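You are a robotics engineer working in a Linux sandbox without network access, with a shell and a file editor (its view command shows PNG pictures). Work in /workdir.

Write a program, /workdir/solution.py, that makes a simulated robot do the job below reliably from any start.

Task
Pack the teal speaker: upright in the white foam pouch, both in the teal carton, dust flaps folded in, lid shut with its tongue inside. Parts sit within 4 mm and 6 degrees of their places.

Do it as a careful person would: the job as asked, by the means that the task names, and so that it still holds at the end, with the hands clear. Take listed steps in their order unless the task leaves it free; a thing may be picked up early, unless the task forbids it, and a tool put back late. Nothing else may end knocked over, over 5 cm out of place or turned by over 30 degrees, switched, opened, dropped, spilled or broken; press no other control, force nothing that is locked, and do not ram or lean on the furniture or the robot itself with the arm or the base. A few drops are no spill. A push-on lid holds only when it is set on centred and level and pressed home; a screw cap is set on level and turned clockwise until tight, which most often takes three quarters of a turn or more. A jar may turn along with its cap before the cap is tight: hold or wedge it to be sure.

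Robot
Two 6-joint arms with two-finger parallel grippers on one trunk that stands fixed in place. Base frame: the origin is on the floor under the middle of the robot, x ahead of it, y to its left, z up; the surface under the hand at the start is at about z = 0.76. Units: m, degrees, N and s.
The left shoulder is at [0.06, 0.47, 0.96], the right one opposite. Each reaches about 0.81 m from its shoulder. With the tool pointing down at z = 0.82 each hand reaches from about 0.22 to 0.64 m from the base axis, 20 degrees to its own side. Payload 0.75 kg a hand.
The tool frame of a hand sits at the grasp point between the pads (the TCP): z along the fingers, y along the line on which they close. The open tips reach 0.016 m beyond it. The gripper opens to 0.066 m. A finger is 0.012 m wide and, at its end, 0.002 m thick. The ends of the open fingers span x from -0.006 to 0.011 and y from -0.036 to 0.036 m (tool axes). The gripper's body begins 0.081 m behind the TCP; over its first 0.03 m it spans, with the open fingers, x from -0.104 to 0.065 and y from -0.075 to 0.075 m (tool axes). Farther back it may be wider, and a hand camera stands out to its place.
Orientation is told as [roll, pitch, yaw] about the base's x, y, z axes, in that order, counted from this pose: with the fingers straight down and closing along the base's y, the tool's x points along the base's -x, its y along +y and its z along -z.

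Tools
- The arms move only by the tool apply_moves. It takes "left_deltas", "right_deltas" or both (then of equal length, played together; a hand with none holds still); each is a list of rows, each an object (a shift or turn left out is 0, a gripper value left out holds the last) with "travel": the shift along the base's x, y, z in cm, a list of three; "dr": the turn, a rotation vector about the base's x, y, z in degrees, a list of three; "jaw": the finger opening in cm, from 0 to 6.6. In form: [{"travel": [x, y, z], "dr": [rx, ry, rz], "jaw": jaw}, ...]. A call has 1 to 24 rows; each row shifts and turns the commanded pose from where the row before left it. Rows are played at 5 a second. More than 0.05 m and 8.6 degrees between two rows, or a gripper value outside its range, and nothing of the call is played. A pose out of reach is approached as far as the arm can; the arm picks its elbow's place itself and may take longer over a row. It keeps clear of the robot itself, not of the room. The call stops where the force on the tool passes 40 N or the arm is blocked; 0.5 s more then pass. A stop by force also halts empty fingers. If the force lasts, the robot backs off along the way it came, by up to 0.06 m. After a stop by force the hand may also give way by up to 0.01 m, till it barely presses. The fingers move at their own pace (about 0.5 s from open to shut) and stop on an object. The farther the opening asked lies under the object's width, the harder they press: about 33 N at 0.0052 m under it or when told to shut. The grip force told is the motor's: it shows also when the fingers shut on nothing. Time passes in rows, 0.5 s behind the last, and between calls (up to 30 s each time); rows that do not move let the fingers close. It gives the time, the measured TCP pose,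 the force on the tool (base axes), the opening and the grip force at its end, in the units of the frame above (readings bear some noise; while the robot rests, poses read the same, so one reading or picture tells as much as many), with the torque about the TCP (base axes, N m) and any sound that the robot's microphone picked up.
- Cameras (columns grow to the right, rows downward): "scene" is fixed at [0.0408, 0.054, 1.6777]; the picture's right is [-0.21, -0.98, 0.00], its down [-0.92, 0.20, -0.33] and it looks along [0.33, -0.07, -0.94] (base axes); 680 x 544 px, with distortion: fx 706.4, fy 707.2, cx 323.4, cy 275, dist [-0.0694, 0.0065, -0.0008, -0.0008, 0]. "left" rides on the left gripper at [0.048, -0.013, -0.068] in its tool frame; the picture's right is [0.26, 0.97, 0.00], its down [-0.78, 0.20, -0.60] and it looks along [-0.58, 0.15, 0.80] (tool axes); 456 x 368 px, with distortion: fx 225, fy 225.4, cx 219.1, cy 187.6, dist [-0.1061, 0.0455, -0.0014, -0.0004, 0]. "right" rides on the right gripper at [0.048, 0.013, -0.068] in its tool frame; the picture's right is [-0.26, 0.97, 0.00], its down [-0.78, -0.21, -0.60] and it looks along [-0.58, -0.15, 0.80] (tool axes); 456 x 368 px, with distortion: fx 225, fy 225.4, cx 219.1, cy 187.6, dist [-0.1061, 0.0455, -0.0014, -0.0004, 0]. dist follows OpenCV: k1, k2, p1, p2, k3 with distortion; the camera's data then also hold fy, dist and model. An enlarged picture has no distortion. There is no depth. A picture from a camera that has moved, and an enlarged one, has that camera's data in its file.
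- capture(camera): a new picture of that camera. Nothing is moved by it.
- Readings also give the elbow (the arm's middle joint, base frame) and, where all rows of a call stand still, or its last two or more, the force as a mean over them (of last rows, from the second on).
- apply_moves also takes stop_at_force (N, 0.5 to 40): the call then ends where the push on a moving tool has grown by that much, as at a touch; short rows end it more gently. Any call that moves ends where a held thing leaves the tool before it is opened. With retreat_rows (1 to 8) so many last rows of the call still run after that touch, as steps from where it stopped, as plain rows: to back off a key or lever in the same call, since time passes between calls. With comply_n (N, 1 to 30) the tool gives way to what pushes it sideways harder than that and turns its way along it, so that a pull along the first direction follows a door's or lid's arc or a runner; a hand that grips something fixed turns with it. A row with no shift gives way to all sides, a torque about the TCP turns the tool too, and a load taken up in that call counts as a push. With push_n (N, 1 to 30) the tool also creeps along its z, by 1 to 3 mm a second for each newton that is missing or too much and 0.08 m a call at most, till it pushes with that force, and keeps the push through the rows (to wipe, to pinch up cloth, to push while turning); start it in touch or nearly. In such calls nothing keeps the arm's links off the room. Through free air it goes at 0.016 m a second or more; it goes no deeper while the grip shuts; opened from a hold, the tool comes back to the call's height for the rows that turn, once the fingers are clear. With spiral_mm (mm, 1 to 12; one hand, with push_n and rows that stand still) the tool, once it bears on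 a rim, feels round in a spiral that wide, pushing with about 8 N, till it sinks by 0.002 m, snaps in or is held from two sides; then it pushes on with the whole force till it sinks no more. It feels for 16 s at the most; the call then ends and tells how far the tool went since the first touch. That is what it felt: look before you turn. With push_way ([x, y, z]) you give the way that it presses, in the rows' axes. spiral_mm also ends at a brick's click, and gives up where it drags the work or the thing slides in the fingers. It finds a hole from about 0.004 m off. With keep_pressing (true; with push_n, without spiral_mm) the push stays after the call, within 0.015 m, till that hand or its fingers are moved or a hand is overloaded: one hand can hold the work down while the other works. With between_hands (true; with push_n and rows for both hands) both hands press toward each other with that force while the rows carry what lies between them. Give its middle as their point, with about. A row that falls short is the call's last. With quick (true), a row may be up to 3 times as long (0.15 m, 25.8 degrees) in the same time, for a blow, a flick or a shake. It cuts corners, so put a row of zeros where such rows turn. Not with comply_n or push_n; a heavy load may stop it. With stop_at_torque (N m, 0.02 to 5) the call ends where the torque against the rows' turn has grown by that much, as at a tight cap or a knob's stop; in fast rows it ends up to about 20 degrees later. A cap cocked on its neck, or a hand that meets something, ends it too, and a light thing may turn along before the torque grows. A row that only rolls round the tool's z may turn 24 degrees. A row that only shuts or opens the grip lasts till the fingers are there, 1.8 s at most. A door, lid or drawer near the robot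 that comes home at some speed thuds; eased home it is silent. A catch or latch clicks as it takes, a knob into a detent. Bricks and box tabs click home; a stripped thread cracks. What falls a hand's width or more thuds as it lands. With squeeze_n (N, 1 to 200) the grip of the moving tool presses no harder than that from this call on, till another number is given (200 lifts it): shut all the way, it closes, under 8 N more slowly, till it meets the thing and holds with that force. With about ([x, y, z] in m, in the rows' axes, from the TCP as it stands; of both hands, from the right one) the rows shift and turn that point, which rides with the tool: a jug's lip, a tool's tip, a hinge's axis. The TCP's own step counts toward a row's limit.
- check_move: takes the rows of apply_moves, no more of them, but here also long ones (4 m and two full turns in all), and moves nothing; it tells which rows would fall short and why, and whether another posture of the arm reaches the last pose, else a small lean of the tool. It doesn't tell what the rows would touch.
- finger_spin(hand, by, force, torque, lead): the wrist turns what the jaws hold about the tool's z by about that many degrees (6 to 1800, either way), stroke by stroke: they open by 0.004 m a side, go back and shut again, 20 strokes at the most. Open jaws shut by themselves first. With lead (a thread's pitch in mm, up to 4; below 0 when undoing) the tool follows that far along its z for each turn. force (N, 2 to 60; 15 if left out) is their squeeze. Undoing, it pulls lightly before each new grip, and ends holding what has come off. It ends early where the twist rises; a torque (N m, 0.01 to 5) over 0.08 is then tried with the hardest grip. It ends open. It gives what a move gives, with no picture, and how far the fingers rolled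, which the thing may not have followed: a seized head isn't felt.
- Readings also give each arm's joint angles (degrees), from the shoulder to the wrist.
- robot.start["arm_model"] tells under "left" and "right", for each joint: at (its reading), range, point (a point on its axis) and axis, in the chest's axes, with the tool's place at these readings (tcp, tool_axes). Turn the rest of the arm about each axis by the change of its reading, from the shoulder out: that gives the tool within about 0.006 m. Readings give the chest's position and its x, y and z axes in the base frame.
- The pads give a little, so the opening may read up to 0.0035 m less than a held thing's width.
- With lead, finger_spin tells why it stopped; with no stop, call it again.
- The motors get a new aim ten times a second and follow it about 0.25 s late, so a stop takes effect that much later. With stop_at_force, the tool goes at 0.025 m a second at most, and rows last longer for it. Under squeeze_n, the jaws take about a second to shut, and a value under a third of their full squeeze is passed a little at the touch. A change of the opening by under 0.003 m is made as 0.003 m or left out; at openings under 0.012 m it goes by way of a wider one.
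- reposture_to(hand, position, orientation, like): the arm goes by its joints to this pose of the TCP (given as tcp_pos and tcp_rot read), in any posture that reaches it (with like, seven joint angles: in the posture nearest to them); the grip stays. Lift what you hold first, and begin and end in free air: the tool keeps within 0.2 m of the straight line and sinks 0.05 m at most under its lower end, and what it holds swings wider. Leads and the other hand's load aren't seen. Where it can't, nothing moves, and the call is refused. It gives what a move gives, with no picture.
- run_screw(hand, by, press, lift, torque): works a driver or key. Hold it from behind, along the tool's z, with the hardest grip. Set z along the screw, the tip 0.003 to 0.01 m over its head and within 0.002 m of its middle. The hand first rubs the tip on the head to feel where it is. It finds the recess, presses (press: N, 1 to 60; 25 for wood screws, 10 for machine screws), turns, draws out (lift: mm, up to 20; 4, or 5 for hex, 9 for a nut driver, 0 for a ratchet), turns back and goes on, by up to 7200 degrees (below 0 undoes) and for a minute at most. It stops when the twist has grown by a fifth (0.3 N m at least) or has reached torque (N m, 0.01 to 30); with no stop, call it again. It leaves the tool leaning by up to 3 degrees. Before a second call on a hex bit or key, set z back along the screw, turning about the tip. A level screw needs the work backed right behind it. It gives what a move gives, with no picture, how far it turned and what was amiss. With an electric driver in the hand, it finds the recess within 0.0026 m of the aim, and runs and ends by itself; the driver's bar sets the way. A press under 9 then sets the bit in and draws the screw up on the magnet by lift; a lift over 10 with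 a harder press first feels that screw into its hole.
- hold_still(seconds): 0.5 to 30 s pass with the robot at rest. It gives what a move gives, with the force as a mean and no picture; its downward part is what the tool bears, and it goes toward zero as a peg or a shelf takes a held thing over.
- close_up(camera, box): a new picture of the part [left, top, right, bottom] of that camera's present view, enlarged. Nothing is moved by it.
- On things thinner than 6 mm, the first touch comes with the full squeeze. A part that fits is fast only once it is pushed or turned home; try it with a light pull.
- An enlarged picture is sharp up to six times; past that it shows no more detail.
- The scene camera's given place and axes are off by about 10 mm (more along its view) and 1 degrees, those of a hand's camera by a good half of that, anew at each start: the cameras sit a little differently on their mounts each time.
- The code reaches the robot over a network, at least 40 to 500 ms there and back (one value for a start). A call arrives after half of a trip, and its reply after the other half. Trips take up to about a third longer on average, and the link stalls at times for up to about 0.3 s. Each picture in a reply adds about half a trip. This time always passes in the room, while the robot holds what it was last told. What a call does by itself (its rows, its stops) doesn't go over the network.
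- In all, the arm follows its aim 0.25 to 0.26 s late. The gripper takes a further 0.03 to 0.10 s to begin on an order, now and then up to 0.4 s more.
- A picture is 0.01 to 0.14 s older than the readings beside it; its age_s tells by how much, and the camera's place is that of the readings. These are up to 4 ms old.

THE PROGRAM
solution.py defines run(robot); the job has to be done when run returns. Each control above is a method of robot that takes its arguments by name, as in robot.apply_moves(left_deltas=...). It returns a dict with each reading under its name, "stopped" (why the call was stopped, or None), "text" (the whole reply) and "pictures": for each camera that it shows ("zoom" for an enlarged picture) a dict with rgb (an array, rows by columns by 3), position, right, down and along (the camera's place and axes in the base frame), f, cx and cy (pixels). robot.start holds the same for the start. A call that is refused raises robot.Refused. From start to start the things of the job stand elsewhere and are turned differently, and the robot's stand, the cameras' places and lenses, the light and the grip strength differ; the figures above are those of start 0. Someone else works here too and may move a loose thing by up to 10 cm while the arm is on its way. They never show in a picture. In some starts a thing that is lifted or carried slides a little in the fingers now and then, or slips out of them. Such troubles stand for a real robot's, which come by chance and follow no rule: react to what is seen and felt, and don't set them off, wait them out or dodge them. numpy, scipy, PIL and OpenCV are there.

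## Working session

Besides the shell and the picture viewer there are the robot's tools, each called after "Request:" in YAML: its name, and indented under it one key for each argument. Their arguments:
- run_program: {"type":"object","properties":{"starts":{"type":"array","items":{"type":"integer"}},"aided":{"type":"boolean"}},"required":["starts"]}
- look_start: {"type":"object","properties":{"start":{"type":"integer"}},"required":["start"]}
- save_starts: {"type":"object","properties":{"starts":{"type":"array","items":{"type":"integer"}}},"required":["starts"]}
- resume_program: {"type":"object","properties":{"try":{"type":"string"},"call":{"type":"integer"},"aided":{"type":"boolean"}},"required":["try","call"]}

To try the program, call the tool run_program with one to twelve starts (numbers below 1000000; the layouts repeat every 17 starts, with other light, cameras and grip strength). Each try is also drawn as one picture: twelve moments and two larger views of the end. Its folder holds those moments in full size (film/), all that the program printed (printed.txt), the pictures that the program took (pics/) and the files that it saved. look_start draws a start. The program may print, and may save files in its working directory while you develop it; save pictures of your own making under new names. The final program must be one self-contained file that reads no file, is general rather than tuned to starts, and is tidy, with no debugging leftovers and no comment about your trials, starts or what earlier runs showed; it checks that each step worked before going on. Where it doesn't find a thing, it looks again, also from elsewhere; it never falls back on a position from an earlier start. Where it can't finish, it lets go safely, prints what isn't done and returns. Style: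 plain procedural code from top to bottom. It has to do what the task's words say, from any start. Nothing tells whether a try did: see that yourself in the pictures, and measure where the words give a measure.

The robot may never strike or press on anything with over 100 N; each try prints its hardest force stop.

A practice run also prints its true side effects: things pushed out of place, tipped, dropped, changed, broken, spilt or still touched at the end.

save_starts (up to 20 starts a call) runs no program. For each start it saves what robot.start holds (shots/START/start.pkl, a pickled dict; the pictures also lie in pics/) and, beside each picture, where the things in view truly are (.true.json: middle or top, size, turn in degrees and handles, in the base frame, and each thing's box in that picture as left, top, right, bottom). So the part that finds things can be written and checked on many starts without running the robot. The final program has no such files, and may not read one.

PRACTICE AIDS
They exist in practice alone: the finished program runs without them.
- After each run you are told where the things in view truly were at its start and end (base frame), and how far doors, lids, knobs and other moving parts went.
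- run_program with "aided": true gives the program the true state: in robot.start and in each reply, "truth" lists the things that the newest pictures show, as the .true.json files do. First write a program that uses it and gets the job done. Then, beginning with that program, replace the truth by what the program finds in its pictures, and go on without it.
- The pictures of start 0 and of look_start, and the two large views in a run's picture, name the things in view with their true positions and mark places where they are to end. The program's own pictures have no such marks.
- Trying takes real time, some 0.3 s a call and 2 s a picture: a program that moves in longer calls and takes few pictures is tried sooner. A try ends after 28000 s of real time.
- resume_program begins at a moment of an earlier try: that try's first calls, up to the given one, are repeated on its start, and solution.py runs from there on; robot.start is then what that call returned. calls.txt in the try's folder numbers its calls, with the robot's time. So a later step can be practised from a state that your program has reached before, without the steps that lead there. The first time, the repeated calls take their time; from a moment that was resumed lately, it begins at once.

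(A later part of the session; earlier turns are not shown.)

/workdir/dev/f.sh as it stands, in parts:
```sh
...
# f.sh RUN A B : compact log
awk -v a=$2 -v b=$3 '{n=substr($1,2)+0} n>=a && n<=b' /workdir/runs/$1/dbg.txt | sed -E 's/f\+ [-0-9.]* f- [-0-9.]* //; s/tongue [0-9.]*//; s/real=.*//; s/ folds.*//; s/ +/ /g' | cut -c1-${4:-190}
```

```bash
cd /workdir; ls runs/057_start39; cut -c1-220 runs/057_start39/dbg.txt | head -90
```

```text
calls.txt
ck_109.pkl
ck_123.pkl
ck_130.pkl
ck_135.pkl
ck_144.pkl
ck_151.pkl
ck_156.pkl
ck_170.pkl
ck_179.pkl
ck_182.pkl
ck_19.pkl
ck_31.pkl
ck_45.pkl
ck_57.pkl
ck_64.pkl
ck_88.pkl
ck_95.pkl
dbg.txt
film
film.png
fit_000.jpg
fit_001.jpg
fit_002.jpg
fit_003.jpg
fit_004.jpg
fit_005.jpg
fit_006.jpg
fit_007.jpg
fit_008.jpg
fit_009.jpg
fit_010.jpg
fit_011.jpg
fit_012.jpg
fit_013.jpg
fit_014.jpg
fit_015.jpg
fit_016.jpg
fit_017.jpg
fit_018.jpg
fit_019.jpg
fit_020.jpg
fit_021.jpg
fit_022.jpg
fit_023.jpg
fit_024.jpg
fit_025.jpg
fit_026.jpg
fit_027.jpg
fit_028.jpg
fit_029.jpg
fit_030.jpg
fit_031.jpg
fit_032.jpg
fit_033.jpg
fit_034.jpg
fit_035.jpg
fit_036.jpg
fit_037.jpg
fit_038.jpg
fit_039.jpg
fit_040.jpg
fit_041.jpg
fit_042.jpg
fit_043.jpg
fit_044.jpg
fit_045.jpg
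fit_046.jpg
fit_047.jpg
fit_048.jpg
fit_049.jpg
fit_050.jpg
fit_051.jpg
fit_052.jpg
fit_053.jpg
fit_054.jpg
fit_055.jpg
fit_056.jpg
fit_057.jpg
fit_058.jpg
fit_059.jpg
fit_060.jpg
fit_061.jpg
fit_062.jpg
fit_063.jpg
fit_064.jpg
fit_065.jpg
fit_066.jpg
fit_067.jpg
fit_068.jpg
fit_069.jpg
fit_070.jpg
fit_071.jpg
fit_072.jpg
fit_073.jpg
fit_074.jpg
fit_075.jpg
fit_076.jpg
fit_077.jpg
fit_078.jpg
fit_079.jpg
fit_080.jpg
fit_081.jpg
moves.txt
pics
printed.txt
solution.py
[5] bench carton fit 7 q0.43 [394. 142.  32.] car [398, 143, 819] 32.0 t0
[5] bench pouch fit 15 q0.34 [ 477. -145.   88.] pou [481, -149, 805] -92.0 t0
[5] bench speaker fit 22 q0.16 [345. -39.  95.] spe [348, -42, 808] 95.0 t0
[6] fingers r q1.00 [ 4.74 -2.62 10.86]
[8] fingers r q1.00 [ 4.74 -2.69 10.95]
[9] look r pouch fit 25 q1.00 change [-1.6  0.6 -0.3  1. ] tilt [-0.  0.] vs truth [-4.4  2.8 -0.3]
[11] fingers r q1.00 [ 4.78 -2.55 10.88]
[12] look r pouch fit 27 q1.00 change [-1.6 -1.   0.2  0. ] tilt [0.1 0. ] vs truth [-3.4  1.1 -0.1]
[14] fingers r q1.00 [ 4.77 -2.56 10.92]
[15] look r pouch fit 29 q1.00 change [-1.4 -0.2  0.3 -0.5] tilt [-0.3 -0.1] vs truth [-3.2 -0.3  0.2]
[17] look r pouch fit 30 q0.99 change [ 0.   0.3 -0.2  0.1] tilt [-0.1 -0.1] vs truth [-3.5 -0.3 -0. ]
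[19] look r pouch fit 31 q1.00 change [-0.3 -0.4  0.3 -0.1] tilt [ 0.3 -0.2] vs truth [-3.  -0.6  0.3]
[19] READY r offset [ 0.  -0.2  0.2 -0.1  0.5  0.6] trim [ 0.3 -0.1  0.2 -0.6  0.3  0.1] 5
[19] area [ 271. -221.  511.  216.] error [ 0.71 -5.  ]
[19] CK stock car [398, 143, 819] 32.0 t0 f+ 132.0 f- 132.0 lid 140.1 pou [481, -149, 805] -92.0 t0 spe [348, -42, 808] 95.0 t0 tongue 100.0 t=51.9 real=180
[19] == move speaker right pitch 10 pouch t=51.9 real=180
[21] look r pouch fit 32 q1.00 change [-0.1  0.  -0.3 -0. ] tilt [ 0.  -0.1] vs truth [-3.  -0.8  0. ]
[24] look r speaker fit 33 q0.97 change [ 2.1  1.4 -0.4  0.5] tilt [0. 0.] vs truth [-3.9 -0.5 -0.4]
[26] look r speaker fit 34 q0.92 change [-0.2 -0.  -0.7 -0. ] tilt [ 0. -0.] vs truth [-3.8 -0.7 -1.1]
[27]   settle [-0.3  0.1 -0.3] turn [ 0.2  0.2 -0.4] elbow 81
[28]   lower True [-0.4 -0.4 -0.4]
[29]   lower True [-0.1  0.3  0.2]
[29]   settle [-0.1  0.3  0.2] turn [0.1 0.2 0. ] elbow 83
[30]   jaw 0 {'squeeze_n': 25} 0.0517 22.4 pou [481, -149, 805] -92.0 t0 spe [347, -42, 808] 95.0 t0
[31] CK pick car [398, 143, 819] 32.0 t0 f+ 132.0 f- 132.0 lid 140.1 pou [481, -149, 805] -92.0 t0 spe [345, -43, 824] 95.0 t1 tongue 100.0 t=75.2 real=239
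[31]   side view firmness 3.3
[34]   hold True fit 35 q0.97 gap 0.0517 change [ 1.1 -0.1 -9.   0.5  0.8  0.2] tips [-1.1 -0.7 76.2]
[34] look r pouch fit 36 q1.00 change [ 0.5  0.3 -0.2 -0. ] tilt [0. 0.] vs truth [-3.3 -0.3 -0.2]
[36]   hold True fit 37 q0.85 gap 0.0517 change [-0.1 -0.   0.1  0.  -0.3 -0.1] tips [-1.1 -0.6 76.1]
[37]   settle [-0.4 -0.5 -1.8] turn [ 0.   0.2 -0.1] elbow 46
[38]   lower True [ 0.2 -0.  -1.6]
[39]   lower True [0.6 0.1 0.8]
[40]   hold True fit 38 q0.90 gap 0.0517 change [-0.2  0.3 -0.8  0.9  0.1 -0. ] tips [-0.9 -1.  76.9]
[40] look r pouch fit 39 q0.97 change [-0.2 -1.1 -0.1 -0.1] tilt [ 0. -0.] vs truth [-2.2 -0.5 -0.2]
[41]   settle [1.3 0.6 4.9] [-0.  -0.6 -1.5] turn [-0.1  0.  -0.1] elbow 52
[42]   jaw 0.057 {} 0.0567 0.0 pou [477, -148, 805] -91.0 t0 spe [475, -147, 812] -91.0 t0
[45] look r pouch fit 40 q1.00 change [0.4 4.6 0.4 1.1] tilt [-0.1 -0.1] vs truth [-2.8 -0.9  0.2]
[45]   SHOWS pouch True q [0.2 1. ] seat [0.7 1.8] true [-1. -2.  4.  0.] 
[45] SEAT speaker True q [0.2 1. ] seen [0.7 1.8 4. ] true [-1. -2.  4.  0.] 
[45] CK carry car [398, 143, 819] 32.0 t0 f+ 132.0 f- 132.0 lid 140.1 pou [477, -148, 805] -91.0 t0 spe [475, -147, 812] -91.0 t0 tongue 100.0 t=101.5 real=317
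[45] == move pouch right pitch 10 [302. -51.  90.] t=101.5 real=317
[47] look r pouch fit 43 q1.00 change [-0.   0.  -0.1  0. ] tilt [-0.  -0.1] vs truth [-2.9 -0.9  0. ]
[49] look r pouch fit 44 q1.00 change [ 0.6 -0.8 -0.3  0. ] tilt [ 0. -0.] vs truth [-2.1 -0.3 -0.3]
[53]   settle [-0.4 -0.7  1.2] [1.  0.2 1.1] [0.3 0.7 0.7] [0.1 0.  0.7] turn [ 0.4 -0.4 -0.2] elbow 76
[54]   lower True [-0.2 -0.6  0.8]
[55]   lower True [ 0.2 -0.7  0.5]
[55]   settle [ 0.2 -0.7  0.5] turn [ 0.5 -0.3 -0. ] elbow 78
[56]   jaw 0 {'squeeze_n': 25} 0.0567 22.5 pou [477, -148, 805] -91.0 t0 spe [477, -147, 812] -91.0 t0
[57] CK pick car [398, 143, 819] 32.0 t0 f+ 132.0 f- 132.0 lid 140.1 pou [473, -150, 818] -91.0 t1 spe [474, -149, 825] -91.0 t1 tongue 100.0 t=117.9 real=357
[59]   hold True fit 45 q0.98 gap 0.0567 change [-0.2  0.2 -0.5 -0.1 -0.1 -0.1] tips [-0.4  0.  70.7]
[61]   jaw 0.066 {} 0.066 0.0 pou [303, -50, 805] -90.0 t0 spe [303, -50, 812] -90.0 t0
[64] look r pouch fit 46 q0.93 change [-0.5  0.9 -0.4  0.1] tilt [-0.1  0. ] vs truth [-2.7 -1.2 -0.4]
[64]   SHOWS pouch True q [0.1 1. ] seat [ 0.7 -0.2] true [0. 0. 4. 0.] 
[64] CK carry car [398, 143, 819] 32.0 t0 f+ 132.0 f- 132.0 lid 140.1 pou [303, -50, 805] -90.0 t0 spe [303, -50, 812] -90.0 t0 tongue 100.0 t=129.4 real=392
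[64] == move carton left pitch 0 [350. 135.   5.] t=129.4 real=392
[66] fingers l q0.75 [ 1.72 -4.4   8.68]
[68] fingers l q0.88 [-0.43 -1.88  0.11]
[69] look l pouch fit 51 q1.00 change [-4.1  4.6 -0.1  0.5] tilt [-0.  0.] vs truth [-7.3 -5.3 -0.5]
[71] fingers l q0.96 [-0.52 -2.14  0.83]
[72] look l pouch fit 53 q0.99 change [ 1.8  2.5 -0.1 -0.6] tilt [-0.2 -0. ] vs truth [-9.8 -3.5 -0.6]
[74] fingers l q0.98 [-0.51 -2.21  1.07]
[75] look l pouch fit 55 q1.00 change [ 1.6  0.5  0.9 -0.3] tilt [-0.1  0.2] vs truth [-10.3  -1.9   0.3]
[77] look l pouch fit 56 q1.00 change [-0.5  0.2 -0.1 -0.2] tilt [-0.  -0.1] vs truth [-10.5  -2.5   0.2]
[79] look l pouch fit 57 q1.00 change [ 0.1  0.4  0.1 -0.2] tilt [-0.   0.1] vs truth [-10.9  -2.3   0.3]
[79] READY l offset [ 0.  -0.2 -0.1 -1.1  2.5  1.1] trim [ 0.3 -0.5  0.4  0.2 -0.2  0.1] 5
[81] look l carton fit 58 q0.98 change [-4.1  7.1 -0.4 -0.3] tilt [ 0.3 -0.6] vs truth [-10.1  -2.1  -0.4] folds [131.4 131.8 143.  100. ] f+ 132.0 f- 132.0 lid 140.1 tongue 100.0
[83] look l carton fit 59 q0.95 change [ 0.2 -0.  -0.3  0.1] tilt [-0. -0.] vs truth [-9.9 -2.  -0.7] folds [132.2 132.  140.9 100. ] f+ 132.0 f- 132.0 lid 140.1 tongue 100.0
[84]   settle [ 0.4 -1.1 -0.5] turn [ 0.1 -0.2  0. ] elbow 94
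[85]   lower True [-0.1  0.4 -0.2]
[86]   lower True [ 0.3  0.4 -0.2]
[86]   settle [ 0.3  0.4 -0.2] turn [ 0.2 -0.3 -0. ] elbow 96
[87]   jaw 0 {'squeeze_n': 12} 0.0008 15.1 pou [303, -50, 805] -90.0 t0 spe [303, -50, 812] -90.0 t0
[88] CK pick car [398, 144, 826] 32.0 t0 f+ 132.0 f- 132.0 lid 140.6 pou [303, -50, 805] -90.0 t0 spe [303, -50, 812] -90.0 t0 tongue 100.0 t=173.6 real=502
[90]   hold True fit 59 q0.95 gap 0.0008 change [-0. -0. -0.  0.  0. -0.] tips [ 0.2 34.9 98. ]
[92]   jaw 0.02 {} 0.0198 0.0 pou [303, -50, 805] -90.0 t0 spe [303, -50, 812] -90.0 t0
[95] look l carton fit 60 q0.97 change [-0.5  1.1 -0.5 -0.3] tilt [ 0.  -0.5] vs truth [-9.8 -2.4 -0.5] folds [131.5 132.2 143.7  99.9] f+ 132.0 f- 132.0 lid 140.7 tongue 100.0
[95] CK carry car [360, 139, 819] 5.0 t0 f+ 132.0 f- 132.0 lid 140.7 pou [303, -50, 805] -90.0 t0 spe [303, -50, 812] -90.0 t0 tongue 100.0 t=182.7 real=527
[95] == move pouch left pitch 0 carton t=182.7 real=527
[97] look l carton fit 61 q0.98 change [-0.  -0.   0.2 -0.1] tilt [ 0.1 -0.5] vs truth [-9.8 -2.4 -0.4] folds [131.6 131.9 143.6  99.9] f+ 132.0 f- 132.0 lid 140.7 tongue 100.0
[99] look l pouch fit 62 q1.00 change [-0.6  0.2  0.1 -0.1] tilt [-0.2 -0. ] vs truth [-11.1  -3.    0.5]
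[101] look l pouch fit 63 q0.99 change [-0.  -0.2 -0.7  0. ] tilt [0. 0.] vs truth [-10.9  -3.   -0.2]
[105]   settle [ 0.6 -0.3 -0.1] [-1.5 -1.   2.7] [ 0.1 -0.7  2.8] [-0.2 -0.2  0.2] turn [0.1 0.2 0.1] elbow 46
[106]   lower True [ 0.1 -0.2 -3.3]
[107]   lower True [-0.2  0.   0.3]
[107]   settle [-0.2  0.   0.3] turn [-0.   0.   0.1] elbow 46
[108]   jaw 0 {'squeeze_n': 25} 0.0567 22.3 pou [304, -50, 805] -90.0 t0 spe [304, -50, 812] -90.0 t0
[109] CK pick car [360, 139, 819] 5.0 t0 f+ 132.0 f- 132.0 lid 140.7 pou [304, -50, 820] -90.0 t0 spe [304, -50, 827] -90.0 t0 tongue 100.0 t=203.4 real=577
[109]   side view firmness 4.8
[112]   hold True fit 64 q0.99 gap 0.0564 change [ 0.9  0.1 -7.3 -0.6  0.6 -0. ] tips [-0.8  0.1 76. ]
[112] look l carton fit 65 q0.92 change [-0.3 -0.  -0.2 -0. ] tilt [0.  0.1] vs truth [-10.1  -2.5  -0.6]
```

```bash
cd /workdir; sed -n '90,200p' runs/057_start39/dbg.txt | cut -c1-230 | grep -v 'nudge\|watch\|follow'; for s in 38 40 41 44 45 46 47 48 49; do echo "--- $s"; grep -E 'SHOWS|CENTRE|END|CK (fold_flap|shut_lid)' runs/057_start$s/dbg.txt | sed -E 's/car \[.*IN/IN/' | cut -c1-150; done
```

```text
[112] look l carton fit 65 q0.92 change [-0.3 -0.  -0.2 -0. ] tilt [0.  0.1] vs truth [-10.1  -2.5  -0.6]
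[114]   hold True fit 66 q0.99 gap 0.0564 change [ 0.  -0.  -0.1  0.   0.1 -0. ] tips [-0.8  0.1 76. ]
[115]   settle [ 0.7  0.5 -0.1] turn [-0.   0.1  0. ] elbow 82
[116]   lower True [-0.5  0.3 -0.9]
[117]   lower True [ 0.7 -0.4 -0. ]
[118]   hold True fit 67 q1.00 gap 0.0564 change [ 0.   0.  -0.1 -0.1 -0.   0. ] tips [-0.9  0.1 76.2]
[118] look l carton fit 68 q0.97 change [0.3 0.1 0.  0.2] tilt [-0. -0.] vs truth [-9.8 -2.4 -0.5]
[119]   settle [ 0.4 -0.2  4. ] [ 0.5 -0.1 -0.4] turn [ 0.  -0.  -0.2] elbow 91
[120]   jaw 0.066 {} 0.066 0.0 pou [359, 140, 809] 5.0 t0 spe [355, 140, 816] 5.0 t0
[123] look l carton fit 69 q0.97 change [-0.3 -0.2  0.  -0.2] tilt [ 0.1 -0.6] vs truth [-10.1  -2.6  -0.5] folds [131.6 132.2 143.7  99.9] f+ 132.0 f- 132.0 lid 140.8 tongue 100.0
[123]   SHOWS carton True q [0.79 0.34] seat [-3.8  0.5] true [-4.   0.3  4.   0. ] [-0.9  1.1  4.   0. ]
[123] SEAT pouch True q [0.79 0.34] seen [-3.8  0.5  8. ] true [-4.   0.3  4.   0. ] [-0.9  1.1  4.   0. ]
[123] CK carry car [360, 139, 819] 5.0 t0 f+ 132.0 f- 132.0 lid 140.8 pou [359, 140, 809] 5.0 t0 spe [355, 140, 816] 5.0 t0 tongue 100.0 IN [-4.   0.3  4.   0. ] [-0.9  1.1  4.   0. ] t=227.7 real=652
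[126] look l carton fit 72 q0.97 change [-0.1  0.   0.1  0. ] tilt [ 0.2 -0.5] vs truth [-10.1  -2.6  -0.4] folds [131.7 132.  143.3  99.9] f+ 132.0 f- 132.0 lid 140.8 tongue 100.0
[128]   settle [-1.2 -0.3 -0. ] turn [0.2 0.2 0. ] elbow 76
[129]   ! apply_moves None heard: thud
[130] CK fold_flap car [360, 139, 819] 5.0 t0 f+ 40.2 f- 132.1 lid 140.9 pou [359, 140, 809] 5.0 t0 spe [355, 140, 816] 5.0 t0 tongue 100.0 IN [-4.   0.3  4.   0. ] [-0.9  1.1  4.   0. ] t=248.5 real=703
[132]   settle [0.8 0.3 0.9] turn [ 0.1 -0.1  0.2] elbow 100
[133]   ! apply_moves None heard: thud
[135] CK fold_flap car [360, 139, 819] 5.0 t0 f+ 40.6 f- 38.9 lid 141.0 pou [359, 140, 809] 5.0 t0 spe [355, 140, 816] 5.0 t0 tongue 100.0 IN [-4.   0.3  4.   0. ] [-0.9  1.1  4.   0. ] t=261.6 real=741
[138] look l carton fit 73 q0.91 change [ 0.1  0.9  0.1 -0.2] tilt [-0. -0.] vs truth [-10.1  -1.6  -0.2] folds [ 43.1  42.8 141.5  52.6] f+ 40.6 f- 38.9 lid 141.0 tongue 100.0
[140]   settle [ 0.2 -0.4 -0.3] turn [0.  0.3 0.1] elbow 85
[141]   ! apply_moves None heard: thud
[141]   jaw 0 {'squeeze_n': 3} 0.0005 26.1 car [360, 142, 819] 4.0 t0 lid 144.4 pou [359, 141, 809] 5.0 t0 spe [355, 143, 816] 5.0 t0 tongue 73.8
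[143]   jaw 0.05 {} 0.0502 0.0 car [361, 140, 819] 5.0 t0 lid 99.2 pou [361, 139, 809] 6.0 t0 spe [356, 141, 816] 6.0 t0 tongue 35.0
[144] CK raise_lid car [361, 140, 819] 5.0 t0 f+ 41.2 f- 39.6 lid 99.2 pou [361, 139, 809] 6.0 t0 spe [356, 141, 816] 6.0 t0 tongue 35.0 IN [-4.8  2.5  4.   0. ] [-0.1 -1.   4.   1. ] t=288.7 real=813
[146] look l carton fit 74 q0.95 change [ 2.   0.   0.3 -0.1] tilt [-0.  0.] vs truth [-9.2 -2.5  0.1] folds [42.8 46.1 99.6 36. ] f+ 41.2 f- 39.6 lid 99.2 tongue 35.0
[149] look r carton fit 75 q0.81 change [ 6.6 -0.  -0.4  1. ] tilt [ 0. -0.] vs truth [-2.6 -2.  -0.4] folds [42.8 46.1 97.9 45.5] f+ 41.2 f- 39.6 lid 99.2 tongue 35.0
[151]   settle [-0.4 -1.8 -1. ] turn [-0.   0.3  0.3] elbow 84
[151] CK get_behind_lid car [361, 140, 819] 5.0 t0 f+ 41.2 f- 39.6 lid 99.2 pou [361, 139, 809] 6.0 t0 spe [356, 141, 816] 6.0 t0 tongue 35.0 IN [-4.8  2.5  4.   0. ] [-0.1 -1.   4.   1. ] t=305.1 real=854
[153]   settle [-1.  -1.2 -0.3] turn [ 0.1 -0.   0.1] elbow 129
[154]   ! apply_moves None heard: thud, thud
[155]   push 46.0 tips [  0.6  -5.8 154.3] F [-6.2, -9.4, 0.9]
[156] CK lower_lid car [361, 140, 819] 5.0 t0 f+ 9.8 f- 9.8 lid 50.3 pou [361, 139, 809] 6.0 t0 spe [356, 141, 816] 6.0 t0 tongue 36.0 IN [-4.8  2.5  4.   0. ] [-0.1 -1.   4.   1. ] t=321.4 real=913
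[157]   push 26.0 tips [  1.4   5.3 141.9] F [-6.6, -8.7, 2.8]
[159] look l carton fit 76 q0.81 change [ 0.5  0.5  1.7 -0.1] tilt [0.1 0.4] vs truth [-8.7 -1.9  1.8] folds [ 5.5  0.  26.7 32. ] f+ 4.5 f- 4.5 lid 26.2 tongue 36.5
[160]   push 20.3 tips [  0.7   7.8 137.7] F [-5.1, -8.3, 2.8]
[161] look l carton fit 77 q0.82 change [ 0.2  0.7 -0.1  0. ] tilt [-0.1  0.3] vs truth [-8.8 -2.   1.6] folds [ 5.5  0.  19.5 26.7] f+ 3.4 f- 3.4 lid 19.5 tongue 36.6
[164]   settle [-1.4 -1.9  0.1] [-0.8 -1.4 -0. ] [-0.2 -0.9 -0.3] turn [-0.2 -0.1 -0. ] elbow 119
[165] look l carton fit 78 q0.84 change [-0.1  0.7  0.   0.1] tilt [-0.1  0.4] vs truth [-8.8 -2.   1.7] folds [ 9.   0.  19.9 31.3] f+ 3.5 f- 3.5 lid 19.7 tongue 36.8
[166]   ! apply_moves None heard: thud
[167] look l carton fit 79 q0.78 change [-0.   0.7 -0.1 -0.1] tilt [-0.3  0.3] vs truth [-9.6 -2.1  1.5] folds [  9.    0.   20.3 101.9] f+ 3.5 f- 3.5 lid 20.2 tongue 100.5
[168]   push 8.0 tips [  1.4  12.4 131.1] F [-5.7, -8.5, 3.9]
[169] look l carton fit 80 q0.82 change [-0.1  0.1  0.2 -0. ] tilt [-0.1  0.1] vs truth [-9.1 -2.6  1.7] folds [  9.    0.    9.4 100.1] f+ 1.8 f- 1.8 lid 8.6 tongue 110.0
[170] CK tuck_tongue car [362, 140, 819] 5.0 t0 f+ 1.6 f- 1.6 lid 7.1 pou [361, 140, 809] 6.0 t0 spe [357, 141, 816] 6.0 t0 tongue 93.1 IN [-3.9  1.4  4.   0. ] [-1.   0.1  4.   1. ] t=345.1 real=1009
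[171]   ! apply_moves None heard: thud, thud
[171]   push -6.0 tips [  1.5  15.5 124.3] F [-2.9, -5.8, 5.8]
[179] CK ease_off car [362, 140, 819] 5.0 t0 f+ 0.8 f- 0.8 lid 1.2 pou [361, 140, 809] 6.0 t0 spe [357, 141, 816] 6.0 t0 tongue 89.0 IN [-3.9  1.4  4.   0. ] [-1.   0.1  4.   1. ] t=390.9 real=1149
[180]   push 26.0 tips [  0.4   6.5 142.8] F [7.3, 9.5, -4.5]
[182] look l carton fit 81 q0.86 change [-0.9  1.7  0.6 -0.1] tilt [-0.3  0.6] vs truth [-9.9 -1.2  2.3] folds [ 0.   0.   2.  82.9] f+ 0.8 f- 0.8 lid 1.2 tongue 89.0
[182] CK shut_lid car [362, 140, 819] 5.0 t0 f+ 0.8 f- 0.8 lid 1.2 pou [361, 140, 809] 6.0 t0 spe [357, 141, 816] 6.0 t0 tongue 89.0 IN [-3.9  1.4  4.   0. ] [-1.   0.1  4.   1. ] t=398.4 real=1163
[184]   jaw 0.0143 {} 0.0143 0.0 car [362, 140, 819] 5.0 t0 lid 1.2 pou [361, 140, 809] 6.0 t0 spe [357, 141, 816] 6.0 t0 tongue 89.0
[186]   jaw 0.066 {'squeeze_n': 200} 0.0655 0.0 car [362, 140, 819] 5.0 t0 lid 1.2 pou [361, 140, 809] 6.0 t0 spe [357, 141, 816] 6.0 t0 tongue 89.0
[188]   jaw 0.014 {} 0.014 0.0 car [362, 140, 819] 5.0 t0 lid 1.2 pou [361, 140, 809] 6.0 t0 spe [357, 141, 816] 6.0 t0 tongue 89.0
[190]   jaw 0.066 {'squeeze_n': 200} 0.066 0.1 car [362, 140, 819] 5.0 t0 lid 1.2 pou [361, 140, 809] 6.0 t0 spe [357, 141, 816] 6.0 t0 tongue 89.0
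[192] END car [362, 140, 819] 5.0 t0 f+ 0.8 f- 0.8 lid 1.2 pou [361, 140, 809] 6.0 t0 spe [357, 141, 816] 6.0 t0 tongue 89.0 t=418.8 real=1198
--- 38
[48]   SHOWS pouch True q [1.   0.23] seat [-4.1 -1.1] true [-4.1 -1.2  4.   0. ] 
[48] == CENTRE right slant 12.0 t=90.6 real=284
[65]   SHOWS pouch True q [1.   0.21] seat [ 0.3 -0.2] true [ 0.9 -0.5  4.   0. ] 
[96]   SHOWS pouch True q [1.   0.15] seat [0.3 0.3] true [1. 0. 4. 0.] 
[155]   SHOWS carton True q [0.87 0.29] seat [-1.7  2.5] true [-0.9  1.1  4.   0. ] [-0.8  2.1  4.   0. ]
[162] CK fold_flap IN [-0.9  1.1  4.   0. ] [-0.8  2.1  4.   0. ] t=265.2 real=734
[166] CK fold_flap IN [-0.9  1.1  4.   0. ] [-0.8  2.1  4.   0. ] t=276.9 real=768
[223] CK shut_lid IN [-1.   0.1  4.   0. ] [-0.7  3.1  4.   0. ] t=415.7 real=1173
[234] END car [410, 149, 819] 5.0 t0 f+ 0.8 f- 0.8 lid 0.9 pou [409, 152, 809] 5.0 t0 spe [408, 152, 816] 5.0 t0 tongue 88.7 t=437.4 real=1209
--- 40
[48]   SHOWS pouch True q [1.   0.21] seat [ 1.9 -1.9] true [ 2.3 -1.9  4.   0. ] 
[66]   SHOWS pouch True q [1.   0.18] seat [1.7 0.2] true [2. 0. 4. 0.] 
[125]   SHOWS carton True q [0.89 0.19] seat [2.4 0.4] true [ 2.  -0.2  4.   0. ] [ 0.1  1.   4.  -1. ]
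[132] CK fold_flap IN [ 2.  -0.2  4.   0. ] [ 0.1  1.   4.  -1. ] t=212.1 real=617
[137] CK fold_flap IN [ 2.  -0.2  4.   0. ] [ 0.1  1.   4.  -1. ] t=224.6 real=653
[183] CK shut_lid IN [ 2.  -0.2  4.   1. ] [-0.1 -1.   4.  -1. ] t=354.8 real=1067
[193] END car [358, 140, 819] 6.0 t0 f+ 0.8 f- 0.8 lid 1.2 pou [358, 139, 809] 5.0 t0 spe [360, 139, 816] 6.0 t0 tongue 89.0 t=372.5 real=1101
--- 41
[54]   SHOWS pouch True q [1.   0.28] seat [ 1.3 -1.7] true [ 1.3 -1.8  4.   0. ] 
[75]   SHOWS pouch True q [1.   0.18] seat [1.3 0.1] true [1. 0. 4. 0.] 
[134]   SHOWS carton True q [0.26 0.9 ] seat [-3.   1.9] true [ 2.9 -1.3  4.   0. ] [ 0.2  2.   4.  -1. ]
[141] CK fold_flap IN [ 2.9 -1.3  4.   0. ] [ 0.2  2.   4.  -1. ] t=243.2 real=673
[145] CK fold_flap IN [ 2.9 -1.3  4.   0. ] [ 0.2  2.   4.  -1. ] t=255.4 real=708
[190] CK shut_lid IN [3.1 0.7 4.  0. ] [ 0.2  2.   4.  -1. ] t=386.2 real=1111
[201] END car [347, 137, 819] 6.0 t0 f+ 0.6 f- 0.6 lid 0.0 pou [347, 139, 809] -175.0 t0 spe [344, 138, 816] -175.0 t0 tongue 87.8 t=407.2 real=1151
--- 44
[48]   SHOWS pouch True q [0.21 1.  ] seat [-3.9  1.6] true [ 4.5 -2.2  4.   0. ] 
[48] == CENTRE right slant 12.0 t=96.8 real=294
[72]   SHOWS pouch True q [0.18 1.  ] seat [ 0.  -0.4] true [ 0. -0.  4.  0.] 
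[89]   SHOWS pouch True q [0.12 1.  ] seat [-0.  -0.2] true [0. 0. 4. 0.] 
[151]   SHOWS carton True q [0.9  0.21] seat [-1.  -0.5] true [0. 0. 4. 1.] [-1.   0.1  4.   0. ]
[158] CK fold_flap IN [0. 0. 4. 1.] [-1.   0.1  4.   0. ] t=288.6 real=774
[163] CK fold_flap IN [0. 0. 4. 1.] [-1.   0.1  4.   0. ] t=302.1 real=810
[210] CK shut_lid IN [-1.   0.1  4.   0. ] [-1.   0.1  4.   0. ] t=442.1 real=1206
[221] END car [343, 131, 819] 4.0 t0 f+ 0.7 f- 0.7 lid 0.5 pou [342, 131, 809] 4.0 t0 spe [341, 131, 816] 4.0 t0 tongue 88.3 t=464.7 real=1245
--- 45
[46]   SHOWS pouch True q [1.   0.21] seat [-1.6  0.1] true [-1.9  0.5  4.  -1. ] 
[62]   SHOWS pouch True q [0.98 0.25] seat [-1.4  0.1] true [-1.  0.  4.  0.] 
[121]   SHOWS carton True q [0.35 0.87] seat [ 1.4 -0.2] true [-1.   0.1  4.   0. ] [0. 0. 4. 0.]
[128] CK fold_flap IN [-1.   0.1  4.   0. ] [0. 0. 4. 0.] t=231.4 real=657
[132] CK fold_flap IN [-1.   0.1  4.   0. ] [0. 0. 4. 0.] t=243.4 real=691
[177] CK shut_lid IN [-2.   0.2  4.   0. ] [0. 0. 4. 0.] t=376.2 real=1102
[188] END car [348, 137, 819] 7.0 t0 f+ 0.6 f- 0.6 lid 0.0 pou [348, 137, 809] -173.0 t0 spe [350, 137, 816] -173.0 t0 tongue 87.8 t=395.7 real=1140
--- 46
[58]   SHOWS pouch True q [0.05 1.  ] seat [-3.9  1.2] true [ 4.  -1.5  4.   0. ] 
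[58] == CENTRE right slant 12.0 t=109.8 real=312
[78]   SHOWS pouch True q [0.15 1.  ] seat [-0.5 -0.4] true [ 0.  0.  4. -1.] 
[94]   SHOWS pouch True q [0.12 1.  ] seat [-0.5 -0.2] true [ 1. -0.  4.  0.] 
[138]   SHOWS carton True q [0.82 0.24] seat [-0.4  0. ] true [0. 0. 4. 0.] [-1.   0.1  4.   0. ]
[145] CK fold_flap IN [0. 0. 4. 0.] [-1.   0.1  4.   0. ] t=251.3 real=676
[150] CK fold_flap IN [0. 0. 4. 0.] [-1.   0.1  4.   0. ] t=264.3 real=709
[195] CK shut_lid IN [-0.9  2.1  4.   0. ] [ 0.1  1.   4.  -1. ] t=397.9 real=1097
[206] END car [357, 135, 819] 5.0 t0 f+ 0.6 f- 0.6 lid 0.0 pou [357, 136, 809] 4.0 t0 spe [356, 138, 816] 4.0 t0 tongue 87.8 t=418.3 real=1131
--- 47
[45]   SHOWS pouch True q [0.24 1.  ] seat [-3.9  1.8] true [-3.8  1.7  4.   0. ] 
[45] == CENTRE right slant 12.0 t=76.0 real=239
[64]   SHOWS pouch True q [0.1 1. ] seat [ 0.2 -0.2] true [-0.  0.  4.  0.] 
[85]   SHOWS pouch True q [0.18 1.  ] seat [ 0.3 -0.2] true [0. 0. 4. 0.] 
[142]   SHOWS carton True q [0.36 0.92] seat [0.3 0.5] true [ 1.  -0.1  4.   0. ] [-1.   0.1  4.  -1. ]
[149] CK fold_flap IN [ 1.  -0.1  4.   0. ] [-1.   0.1  4.  -1. ] t=239.6 real=651
[153] CK fold_flap IN [ 1.  -0.1  4.  -1. ] [-1.   0.1  4.   0. ] t=251.4 real=681
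[200] CK shut_lid IN [-0.1 -1.   4.  -1. ] [0.1 1.  4.  0. ] t=387.9 real=1086
[210] END car [389, 139, 819] 6.0 t0 f+ 0.6 f- 0.6 lid 0.0 pou [389, 140, 809] 6.0 t0 spe [389, 139, 816] -175.0 t0 tongue 87.8 t=405.9 real=1117
--- 48
[43]   SHOWS pouch True q [1.   0.12] seat [-0.1 -0.7] true [-0.6  0.8  4.   0. ] 
[60]   SHOWS pouch True q [1.   0.15] seat [-0.1  0.3] true [0. 0. 4. 0.] 
[119]   SHOWS carton True q [0.87 0.21] seat [ 2.  -0.4] true [0. 0. 4. 0.] [ 2.  -0.1  4.   0. ]
[126] CK fold_flap IN [0. 0. 4. 0.] [ 2.  -0.1  4.   0. ] t=248.6 real=665
[131] CK fold_flap IN [0. 0. 4. 0.] [ 2.  -0.1  4.   0. ] t=262.0 real=701
[180] CK shut_lid IN [-0.1 -1.   4.   0. ] [ 1.  -0.1  4.   0. ] t=402.2 real=1106
[191] END car [357, 126, 819] 4.0 t0 f+ 0.7 f- 0.7 lid 0.3 pou [358, 126, 809] -176.0 t0 spe [358, 127, 816] 4.0 t0 tongue 88.1 t=425.3 real=1143
--- 49
[69]   SHOWS pouch True q [0.18 1.  ] seat [-2.   1.3] true [-2.  1.  4.  1.] 
[131]   SHOWS carton True q [0.92 0.21] seat [ 2.2 -0.1] true [-1.   0.1  4.   0. ] [1.1 0.9 4.  0. ]
[138] CK fold_flap IN [-1.   0.1  4.   0. ] [1.1 0.9 4.  0. ] t=247.1 real=664
[143] CK fold_flap IN [-1.   0.1  4.   0. ] [1.1 0.9 4.  0. ] t=260.7 real=701
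[190] CK shut_lid IN [0. 0. 4. 0.] [ 1.  -0.1  4.  -1. ] t=399.7 real=1123
[201] END car [346, 129, 819] 6.0 t0 f+ 0.9 f- 0.9 lid 1.7 pou [347, 129, 809] -175.0 t0 spe [347, 129, 816] 5.0 t0 tongue 89.4 t=422.7 real=1164
```

```bash
cd /workdir; cat dev/rel_an.py; python3 dev/rel_an.py 052 053 054 056 057 2>&1 | cut -c1-200
```

```text
import sys, glob, re
for f in sorted(sum((glob.glob('/workdir/runs/%s*/dbg.txt' % a) for a in sys.argv[1:]), [])):
    L = [re.sub(r' +', ' ', l).replace('[ ', '[').replace(' ]', ']') for l in open(f)]
    for i, l in enumerate(L):
        if ' SHOWS carton True' in l:
            j = max(k for k in range(i) if '== move' in L[k]); B = L[j:i]
            looks = [(re.search(r'change (\[.*?\])', b)[1] + re.search(r'vs truth (\[.*?\])', b)[1]) if 'NONE' not in b else '-' for b in B if 'look l carton' in b]
            st = [b for b in B if 'settle' in b][-1]
            end = [x for x in L if ' IN ' in x][-1]
            print(f.split('/')[-2][1:], L[j].split()[6], 'F' + [b for b in B if 'firm' in b][0].split()[-1], *looks, '\n     ', re.findall(r'\[[^]]*\]', st)[-2:], 'seat', l.split('seat')[1].strip(), 'END', end.split(' IN ')[1].split(' t=')[0])
52_start17 0 F2.9 [-0.2 0.1 0. -0.][3.2 -0.3 -0.8] [-1.6 0.4 -0. 0.1][1.6 -0. -0.8] [1.4 -0.2 -0. 0.][2.9 -0.1 -0.8] [0.4 -0.4 0.1 -0.][3.4 -0.5 -0.8] 
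      ['[-0.6 -0.4 -0.7]', '[-0. -0. 0.1]'] seat [0.6 1.] true [1. -0.1 4. 0.] [-0.8 2.1 4. 0.] END [2. -0.2 4. 0.] [-1.8 2.2 4. 0.]
52_start18 10 F4.3 [-0.3 -0.1 -0.1 -0.1][-12.5 -1.1 -0.2] [0.2 -0.3 0. 0.1][-12.3 -1.4 -0.2] [0.1 -0. -0.1 0.2][-12.2 -1.4 -0.2] [0.2 -3.2 0.1 -0.5][-12.8 -1.6 -0.1] 
      ['[0.4 -0.6 -0.6]', '[0.1 -0.1 -0.]'] seat [0.2 -3.6] true [0. 0. 4. 0.] [-0.2 -3. 4. 0.] END [0. 0. 4. 0.] [0.9 -2.1 4. 0.]
52_start19 20 F2.6 [0.4 0.3 -0.4 -0.1][2.9 9.7 -0.3] [-0.7 0.3 -0.3 -0.1][2.2 10. -0.7] [1.3 -0.5 0.1 0.1][3.5 9.6 -0.5] [-0.4 0.2 -0. 0.][3.1 9.8 -0.5] 
      ['[0.5 -0.4 0.1]', '[0.3 -0. -0.3]'] seat [-0.6 -1.8] true [1.1 0.9 4. 0.] [0. 0. 4. 0.] END [1.1 0.9 4. -1.] [1. -0.1 4. 1.]
52_start30 20 F3.8 [0.6 -0.4 -0.4 0.5][4.2 -4.3 -0.7] [-0.3 -0.5 -0.1 -0.1][4. -4.9 -0.8] [-0.1 0.1 -0.1 0.2][3.9 -4.8 -0.8] [0.1 -1.3 0. 0.5][5.1 -4.1 -0.8] 
      ['[0.2 -0.1 -0.3]', '[0.3 0.1 -0.1]'] seat [0.5 -3.4] true [-1. 0.1 4. 0.] [-0.2 -2. 4. 0.] END [-0.8 2.1 4. 1.] [-0.1 -1. 4. -1.]
52_start32 10 F5.7 [-0.1 0.1 0.4 -0.][6.5 3.9 -1.1] [-0. 0.6 0.1 0.3][6.4 4.5 -1.] [0.2 -1.6 0. -0.4][6.7 3. -1.] [0.1 1. -0. 0.2][6.8 3.9 -1.] 
      ['[-0.3 0.7 -0.2]', '[-0.2 0.1 -0.1]'] seat [-0.5 0.6] true [0. 0. 4. 0.] [0.1 1. 4. 0.] END [0.1 1. 4. 1.] [-0.8 2.1 4. -1.]
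53_start20 0 F5.3 [-4.3 -3.9 -0.8 0.][-4.1 1.7 -0.8] [-0.5 -0.3 0.4 -0.][-4.6 1.4 -0.4] [0.6 0.3 -0.2 0.1][-4. 1.7 -0.6] [0.1 0.2 0.6 0.3][-3.9 0.9 0.1] 
      ['[-0.5 0.5 -0.2]', '[0. -0.2 -0.1]'] seat [-0.9 0.5] true [2. -0.1 4. 0.] [1. -0.1 4. 0.] END [0.9 -1.1 4. 0.] [0.1 1. 4. 0.]
53_start21 20 F4.1 [-0.5 -0.1 0.3 -0.][-14.7 -8.4 -0.8] [0.1 -0.3 -0. 0.1][-14.5 -8.7 -0.8] [-0.4 -0.7 -0. 0.1][-14.8 -9.4 -0.8] [1. 0.8 -0.6 -0.9][-13.9 -8.5 -1.4] 
      ['[-0.1 -0.2 -2.3]', '[0.3 0. -0.]'] seat [-1.2 -3.] true [-1. 0.1 4. 0.] [-0.2 -2. 4. 1.] END [-0.2 -2. 4. -1.] [-0.1 -1. 4. 1.]
53_start22 0 F1.6 [-0.1 0.1 0.1 0.][-9.5 -1.7 -0.4] [0.4 0.2 -0.1 0.3][-9.1 -1.5 -0.4] [-0.5 -0.2 0.8 -0.3][-9.6 -1.7 0.3] 
      ['[0.7 0. -0.]', '[0.1 -0.3 0.2]'] seat [-0.1 0.3] true [-1. 0.1 4. 0.] [1.1 0.9 4. 0.] END [-1. 0.1 4. 0.] [0. 0. 4. 0.]
53_start29 0 F5.2 [-0.3 -0. -0.3 0.][-5.9 -2.1 -1.1] [-0.2 0.2 0.3 -0.1][-6.2 -1.9 -0.9] [0.5 -0.3 0. 0.1][-5.7 -2.2 -0.8] [0.1 0.4 0.2 0.][-5.6 -1.8 -0.6] 
      ['[-0.4 -0.3 0.7]', '[0.2 0. -0.3]'] seat [-1.1 -0.6] true [-1. 0.1 4. 1.] [-1. 0.1 4. 0.] END [-0.1 -1. 4. 1.] [-0.9 1.1 4. 0.]
53_start30 20 F3.3 [1. -0.5 -0.9 -0.][4.4 -3.9 -1.3] [-0.7 -0.6 -0.1 -0.1][3.8 -4.5 -1.4] [0.3 0.4 0.1 0.1][4. -4. -1.3] [2.7 -0.4 0.2 -3.8][3.8 -4.2 -1.1] 
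      ['[-0.2 -0.1 -3.5]', '[-0. 0.1 -0.1]'] seat [1.3 -2.2] true [-0.9 1.1 4. 1.] [-0. 0. 4. 1.] END [0.1 1. 4. 1.] [1. -0. 4. 1.]
53_start32 0 F6.4 [0.1 0.3 0.6 -0.][6. 3.6 -1.] [-0.9 0.1 -0.2 0.][5.1 3.7 -1.2] [1. -0.7 -0. -0.1][6.1 2.9 -1.3] [0. 0.5 0. 0.2][6.2 3.4 -1.2] 
      ['[-0.2 0. -0.9]', '[0.1 -0.1 0.]'] seat [-1.6 1.5] true [1. 0. 4. 0.] [-1. 2. 4. 0.] END [1. 0. 4. 0.] [-1. 2. 4. 0.]
54_start23 0 F2.5 [0.3 0.1 0.1 0.][-7.8 2.2 -0.8] [-2.8 1.7 -0. 0.5][-10.8 3.6 -0.8] [1.4 -2.2 -0.1 -0.5][-9.1 1.6 -0.9] [0.4 -2.1 0.3 -0.7][-8.5 1.5 -0.6] 
      ['[0.3 -0.4 0.1]', '[0.4 -0.1 0.2]'] seat [-2.3 -4.4] true [1.2 1.9 4. 0.] [-1.3 -2.9 4. 0.] END [1.1 0.9 4. 0.] [-0.7 3.1 4. 0.]
54_start24 0 F6.3 [-0.1 0.1 0.1 -0.1][4.9 -0.4 -1.3] [-1.5 0. -0.1 0.1][3.4 -0.5 -1.4] [2.1 0.5 -0.1 -0.][5.4 0.1 -1.4] [1. -6.4 0.2 0.1][5. -1.3 -1.2] 
      ['[-0.6 -0.2 0.5]', '[0.1 -0. 0.1]'] seat [4.7 -4.] true [-3. 0.3 4. 0.] [1.7 -3.2 4. 0.] END [-2.9 1.4 4. -1.] [2. -0.2 4. 2.]
54_start27 10 F1.9 [0.3 0.4 -0.7 -0.2][8.1 2.1 -0.1] [0.5 0.4 0. -0.1][8.6 2.5 -0.] [0.8 -4.3 0.2 -1.6][8.7 3.3 0.1] 
      ['[0.9 -0.2 1.5]', '[0.2 -0.3 -0.1]'] seat [1.4 -4.2] true [0.9 -1.1 4. -1.] [0.9 -2. 4. 0.] END [0.9 -2. 4. 0.] [-0.1 -2. 4. 0.]
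54_start28 0 F2.0 [-0.1 0.2 0. 0.][0.9 -3.3 -0.] [1.3 1. 0. -0.8][2. -2.2 0.] [-1.3 -1. 0.1 0.6][0.8 -4.2 0.1] 
      ['[0.6 0.6 -0.4]', '[-0.5 -0.1 -0.]'] seat [2.9 4.3] true [-0.2 -2. 4. 0.] [3.2 1.7 4. 0.] END [0.9 -1.1 4. 0.] [3.3 2.7 4. 0.]
54_start31 10 F2.0 [0.4 -0.1 -0.1 0.][-4.6 2.3 -0.2] [0.4 0.7 -0. 0.1][-4.3 3. -0.2] [-0.5 -0.8 0.2 -0.1][-4.8 2.1 -0.] 
      ['[0.7 -0.2 -0.2]', '[0.3 -0. -0.]'] seat [-0.4 -3.2] true [1.1 0.9 4. 0.] [-0.1 -2. 4. 0.] END [0.1 1. 4. 0.] [-0.1 -1. 4. 0.]
54_start33 0 F3.0 [-0.2 -0.1 0.4 0.][-10.8 -6.5 -0.1] [2.3 -1.2 0.2 -0.1][-8.3 -7.4 0.1] [-1.8 1.9 -0.3 -0.][-10.2 -5.7 -0.2] [-0.4 -0.8 -0.2 0.2][-10.5 -5.5 -0.3] 
      ['[-0.6 -0.5 -0.7]', '[0.2 0.2 0.3]'] seat [-2.2 -0.] true [-2. 0.1 4. 0.] [0.1 1. 4. -1.] END [-2. -0.9 4. 0.] [-1. 0.1 4. -1.]
56_start35 10 F2.5 [0.1 0.3 0.3 0.][-12.5 -1.5 0.1] [0.7 -0.4 0. -0.1][-11.7 -1.8 0.1] [-0.7 -0.2 -0.1 0.4][-12.4 -2.1 -0.] [0.3 0.4 -0. -0.2][-12.2 -1.7 -0.] 
      ['[0.5 0.5 -1.7]', '[0. -0.2 0.4]'] seat [-0.7 -0.] true [-1. 0.1 4. 0.] [1.1 0.9 4. 0.] END [-1. 0.1 4. 0.] [1.1 0.9 4. -1.]
56_start36 20 F0.3 [0.2 -0.1 -0.1 -0.1][4.3 10.7 0.1] - [0.4 -0.9 0.4 -0.2][3.8 10.9 0.4] 
      ['[-0.2 -1.2 -0.5]', '[0.6 -0.1 -0.1]'] seat [1.3 -4.3] true [0.1 2. 4. 0.] [0.9 -2.1 4. 0.] END [0.1 1. 4. 0.] [0.9 -2.1 4. 0.]
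56_start37 0 F2.9 [-7.4 -6.7 -0.9 0.5][-3.9 1.6 -0.9] [-0.9 0.5 0.1 0.][-4.9 2. -0.8] [1.3 -0.1 0. -0.][-3.5 2. -0.8] [0. -0.6 -0. -0.1][-3.5 1.4 -0.8] 
      ['[0.2 -0.4 -0.5]', '[0.2 0.3 -0.1]'] seat [-0.4 -0.3] true [1. -0. 4. 1.] [1. -0.1 4. -1.] END [1. 1. 4. 0.] [1. 1. 4. 0.]
56_start43 0 F5.0 [1.4 -0.5 -0.5 0.2][19.5 8.3 -0.6] [-0.8 -0.2 0.1 0.1][18.7 8.1 -0.5] [0.6 0.5 0. -0.1][19.3 8.6 -0.5] [0.8 -1.4 -0.3 0.][19.3 8.3 -0.7] 
      ['[-0.7 -0.1 -0.3]', '[0.2 -0. -0.]'] seat [2.8 -3.6] true [-0.9 1.1 4. 0.] [0.9 -2.1 4. 0.] END [-1.9 1.1 4. 1.] [0.9 -2.1 4. 0.]
57_start38 20 F3.1 [-0. -0.2 0. -0.][-15. -7.9 -0.4] [0.1 -0.3 -0.1 -0.4][-14.9 -9.1 -0.5] [-0.7 0.1 -0.1 0.1][-15.5 -9.1 -0.6] [-0.6 2.7 0.3 0.][-14.4 -8.4 -0.2] 
      ['[0.1 0.4 0.8]', '[-0.1 0.1 -0.]'] seat [-1.7 2.5] true [-0.9 1.1 4. 0.] [-0.8 2.1 4. 0.] END [-1. 0.1 4. 0.] [-0.7 3.1 4. 0.]
57_start39 0 F4.8 [-0. -0. 0.2 -0.1][-9.8 -2.4 -0.4] [-0.3 -0. -0.2 -0.][-10.1 -2.5 -0.6] [0.3 0.1 0. 0.2][-9.8 -2.4 -0.5] [-0.3 -0.2 0. -0.2][-10.1 -2.6 -0.5] 
      ['[0.5 -0.1 -0.4]', '[0. -0. -0.2]'] seat [-3.8 0.5] true [-4. 0.3 4. 0.] [-0.9 1.1 4. 0.] END [-3.9 1.4 4. 0.] [-1. 0.1 4. 1.]
57_start40 10 F2.6 [0.2 0.1 -0.2 -0.][-8.4 1.6 -1.3] [-1.1 0.1 -0.1 -0.][-9.5 1.6 -1.4] [1.2 -0.9 0.3 -0.1][-8.2 0.8 -1.2] [-0.2 1. 0. 0.1][-8.5 1.7 -1.1] 
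      ['[-0.4 0.3 -0.8]', '[0.1 0.3 0.2]'] seat [2.4 0.4] true [2. -0.2 4. 0.] [0.1 1. 4. -1.] END [2. -0.2 4. 1.] [-0.1 -1. 4. -1.]
57_start41 0 F4.8 [0.2 -0.2 0.1 -0.1][3.2 -0.2 -0.9] [-1. 0.4 0.1 -0.1][2.2 0.1 -0.8] [1.2 0. -0.1 0.1][3.4 0.2 -0.9] [-0.2 -0.3 0.4 0.][4.3 -0.1 -0.6] 
      ['[-0. 0.9 -0.2]', '[-0.2 0.1 -0.]'] seat [-3. 1.9] true [2.9 -1.3 4. 0.] [0.2 2. 4. -1.] END [3.1 0.7 4. 0.] [0.2 2. 4. -1.]
57_start44 10 F2.4 [0.2 0.1 -0.5 -0.1][7.4 2.2 -0.6] [0.3 0. -0.2 -0.2][7.7 2.2 -0.7] [0.3 0.7 0.1 0.1][7.9 2.9 -0.7] [0. -0.5 0.3 0.1][8. 2.5 -0.4] 
      ['[-0.4 -0.8 0.6]', '[0.1 -0.2 0.1]'] seat [-1. -0.5] true [0. 0. 4. 1.] [-1. 0.1 4. 0.] END [-1. 0.1 4. 0.] [-1. 0.1 4. 0.]
57_start45 0 F3.2 [0. -0.2 0.3 -0.][2. -3.4 0.7] [0.2 0.2 -0. -0.][2.2 -3.1 0.7] [-0. 0. -0.3 0.2][2.1 -3.1 0.3] [-0.9 -0.1 0.3 -0.4][1.3 -3.3 0.7] 
      ['[-0.8 -0.4 -0.4]', '[0. 0.2 0.]'] seat [1.4 -0.2] true [-1. 0.1 4. 0.] [0. 0. 4. 0.] END [-2. 0.2 4. 0.] [0. 0. 4. 0.]
57_start46 0 F2.6 [-0.1 -0.1 0.2 -0.][-5. -3.3 -0.5] [-1.1 0.6 -0.1 0.][-6.1 -2.7 -0.6] [1.2 -0.6 -0.1 -0.1][-4.8 -3.2 -0.6] [-0.3 -0.1 0.2 -0.][-5.1 -3.3 -0.4] 
      ['[-0.9 -0.2 -1.]', '[-0.1 0.1 -0.1]'] seat [-0.4 0.] true [0. 0. 4. 0.] [-1. 0.1 4. 0.] END [-0.9 2.1 4. 0.] [0.1 1. 4. -1.]
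57_start47 20 F0.5 [0.9 -0.3 -0.3 0.1][2.9 -4.6 -0.8] [0.3 -0.1 -0. -0.][3.2 -4.7 -0.8] [-0.2 -0.4 0.7 0.][3.1 -5.1 -0.2] 
      ['[-0.5 0.5 -2.]', '[-0.2 0.1 0.1]'] seat [0.3 0.5] true [1. -0.1 4. 0.] [-1. 0.1 4. -1.] END [-0.1 -1. 4. -1.] [0.1 1. 4. 0.]
57_start48 10 F2.6 [0.8 -0.2 -0.3 0.1][-3.8 3. -0.4] [0.5 -0.4 0.1 -0.1][-3.3 2.6 -0.3] [0.3 0.7 -0.1 0.1][-3. 3.3 -0.4] [-0.6 -3.6 0.1 0.1][-3.4 2.7 -0.3] 
      ['[0.2 -0.1 -1.]', '[0.2 0.1 -0.]'] seat [2. -0.4] true [0. 0. 4. 0.] [2. -0.1 4. 0.] END [-0.1 -1. 4. 0.] [1. -0.1 4. 0.]
57_start49 10 F2.5 [-0.1 -0.1 0.2 -0.][6.6 3.4 -1.5] [1. 1.7 -0. 0.5][7.5 5.2 -1.5] [-0.1 -1.8 0.1 -0.9][7.5 3.4 -1.4] [-0.7 0.3 1. 0.4][6.8 3.7 -0.4] 
      ['[0.1 0.5 -0.1]', '[-0. 0.3 -0.2]'] seat [2.2 -0.1] true [-1. 0.1 4. 0.] [1.1 0.9 4. 0.] END [0. 0. 4. 0.] [1. -0.1 4. -1.]
```

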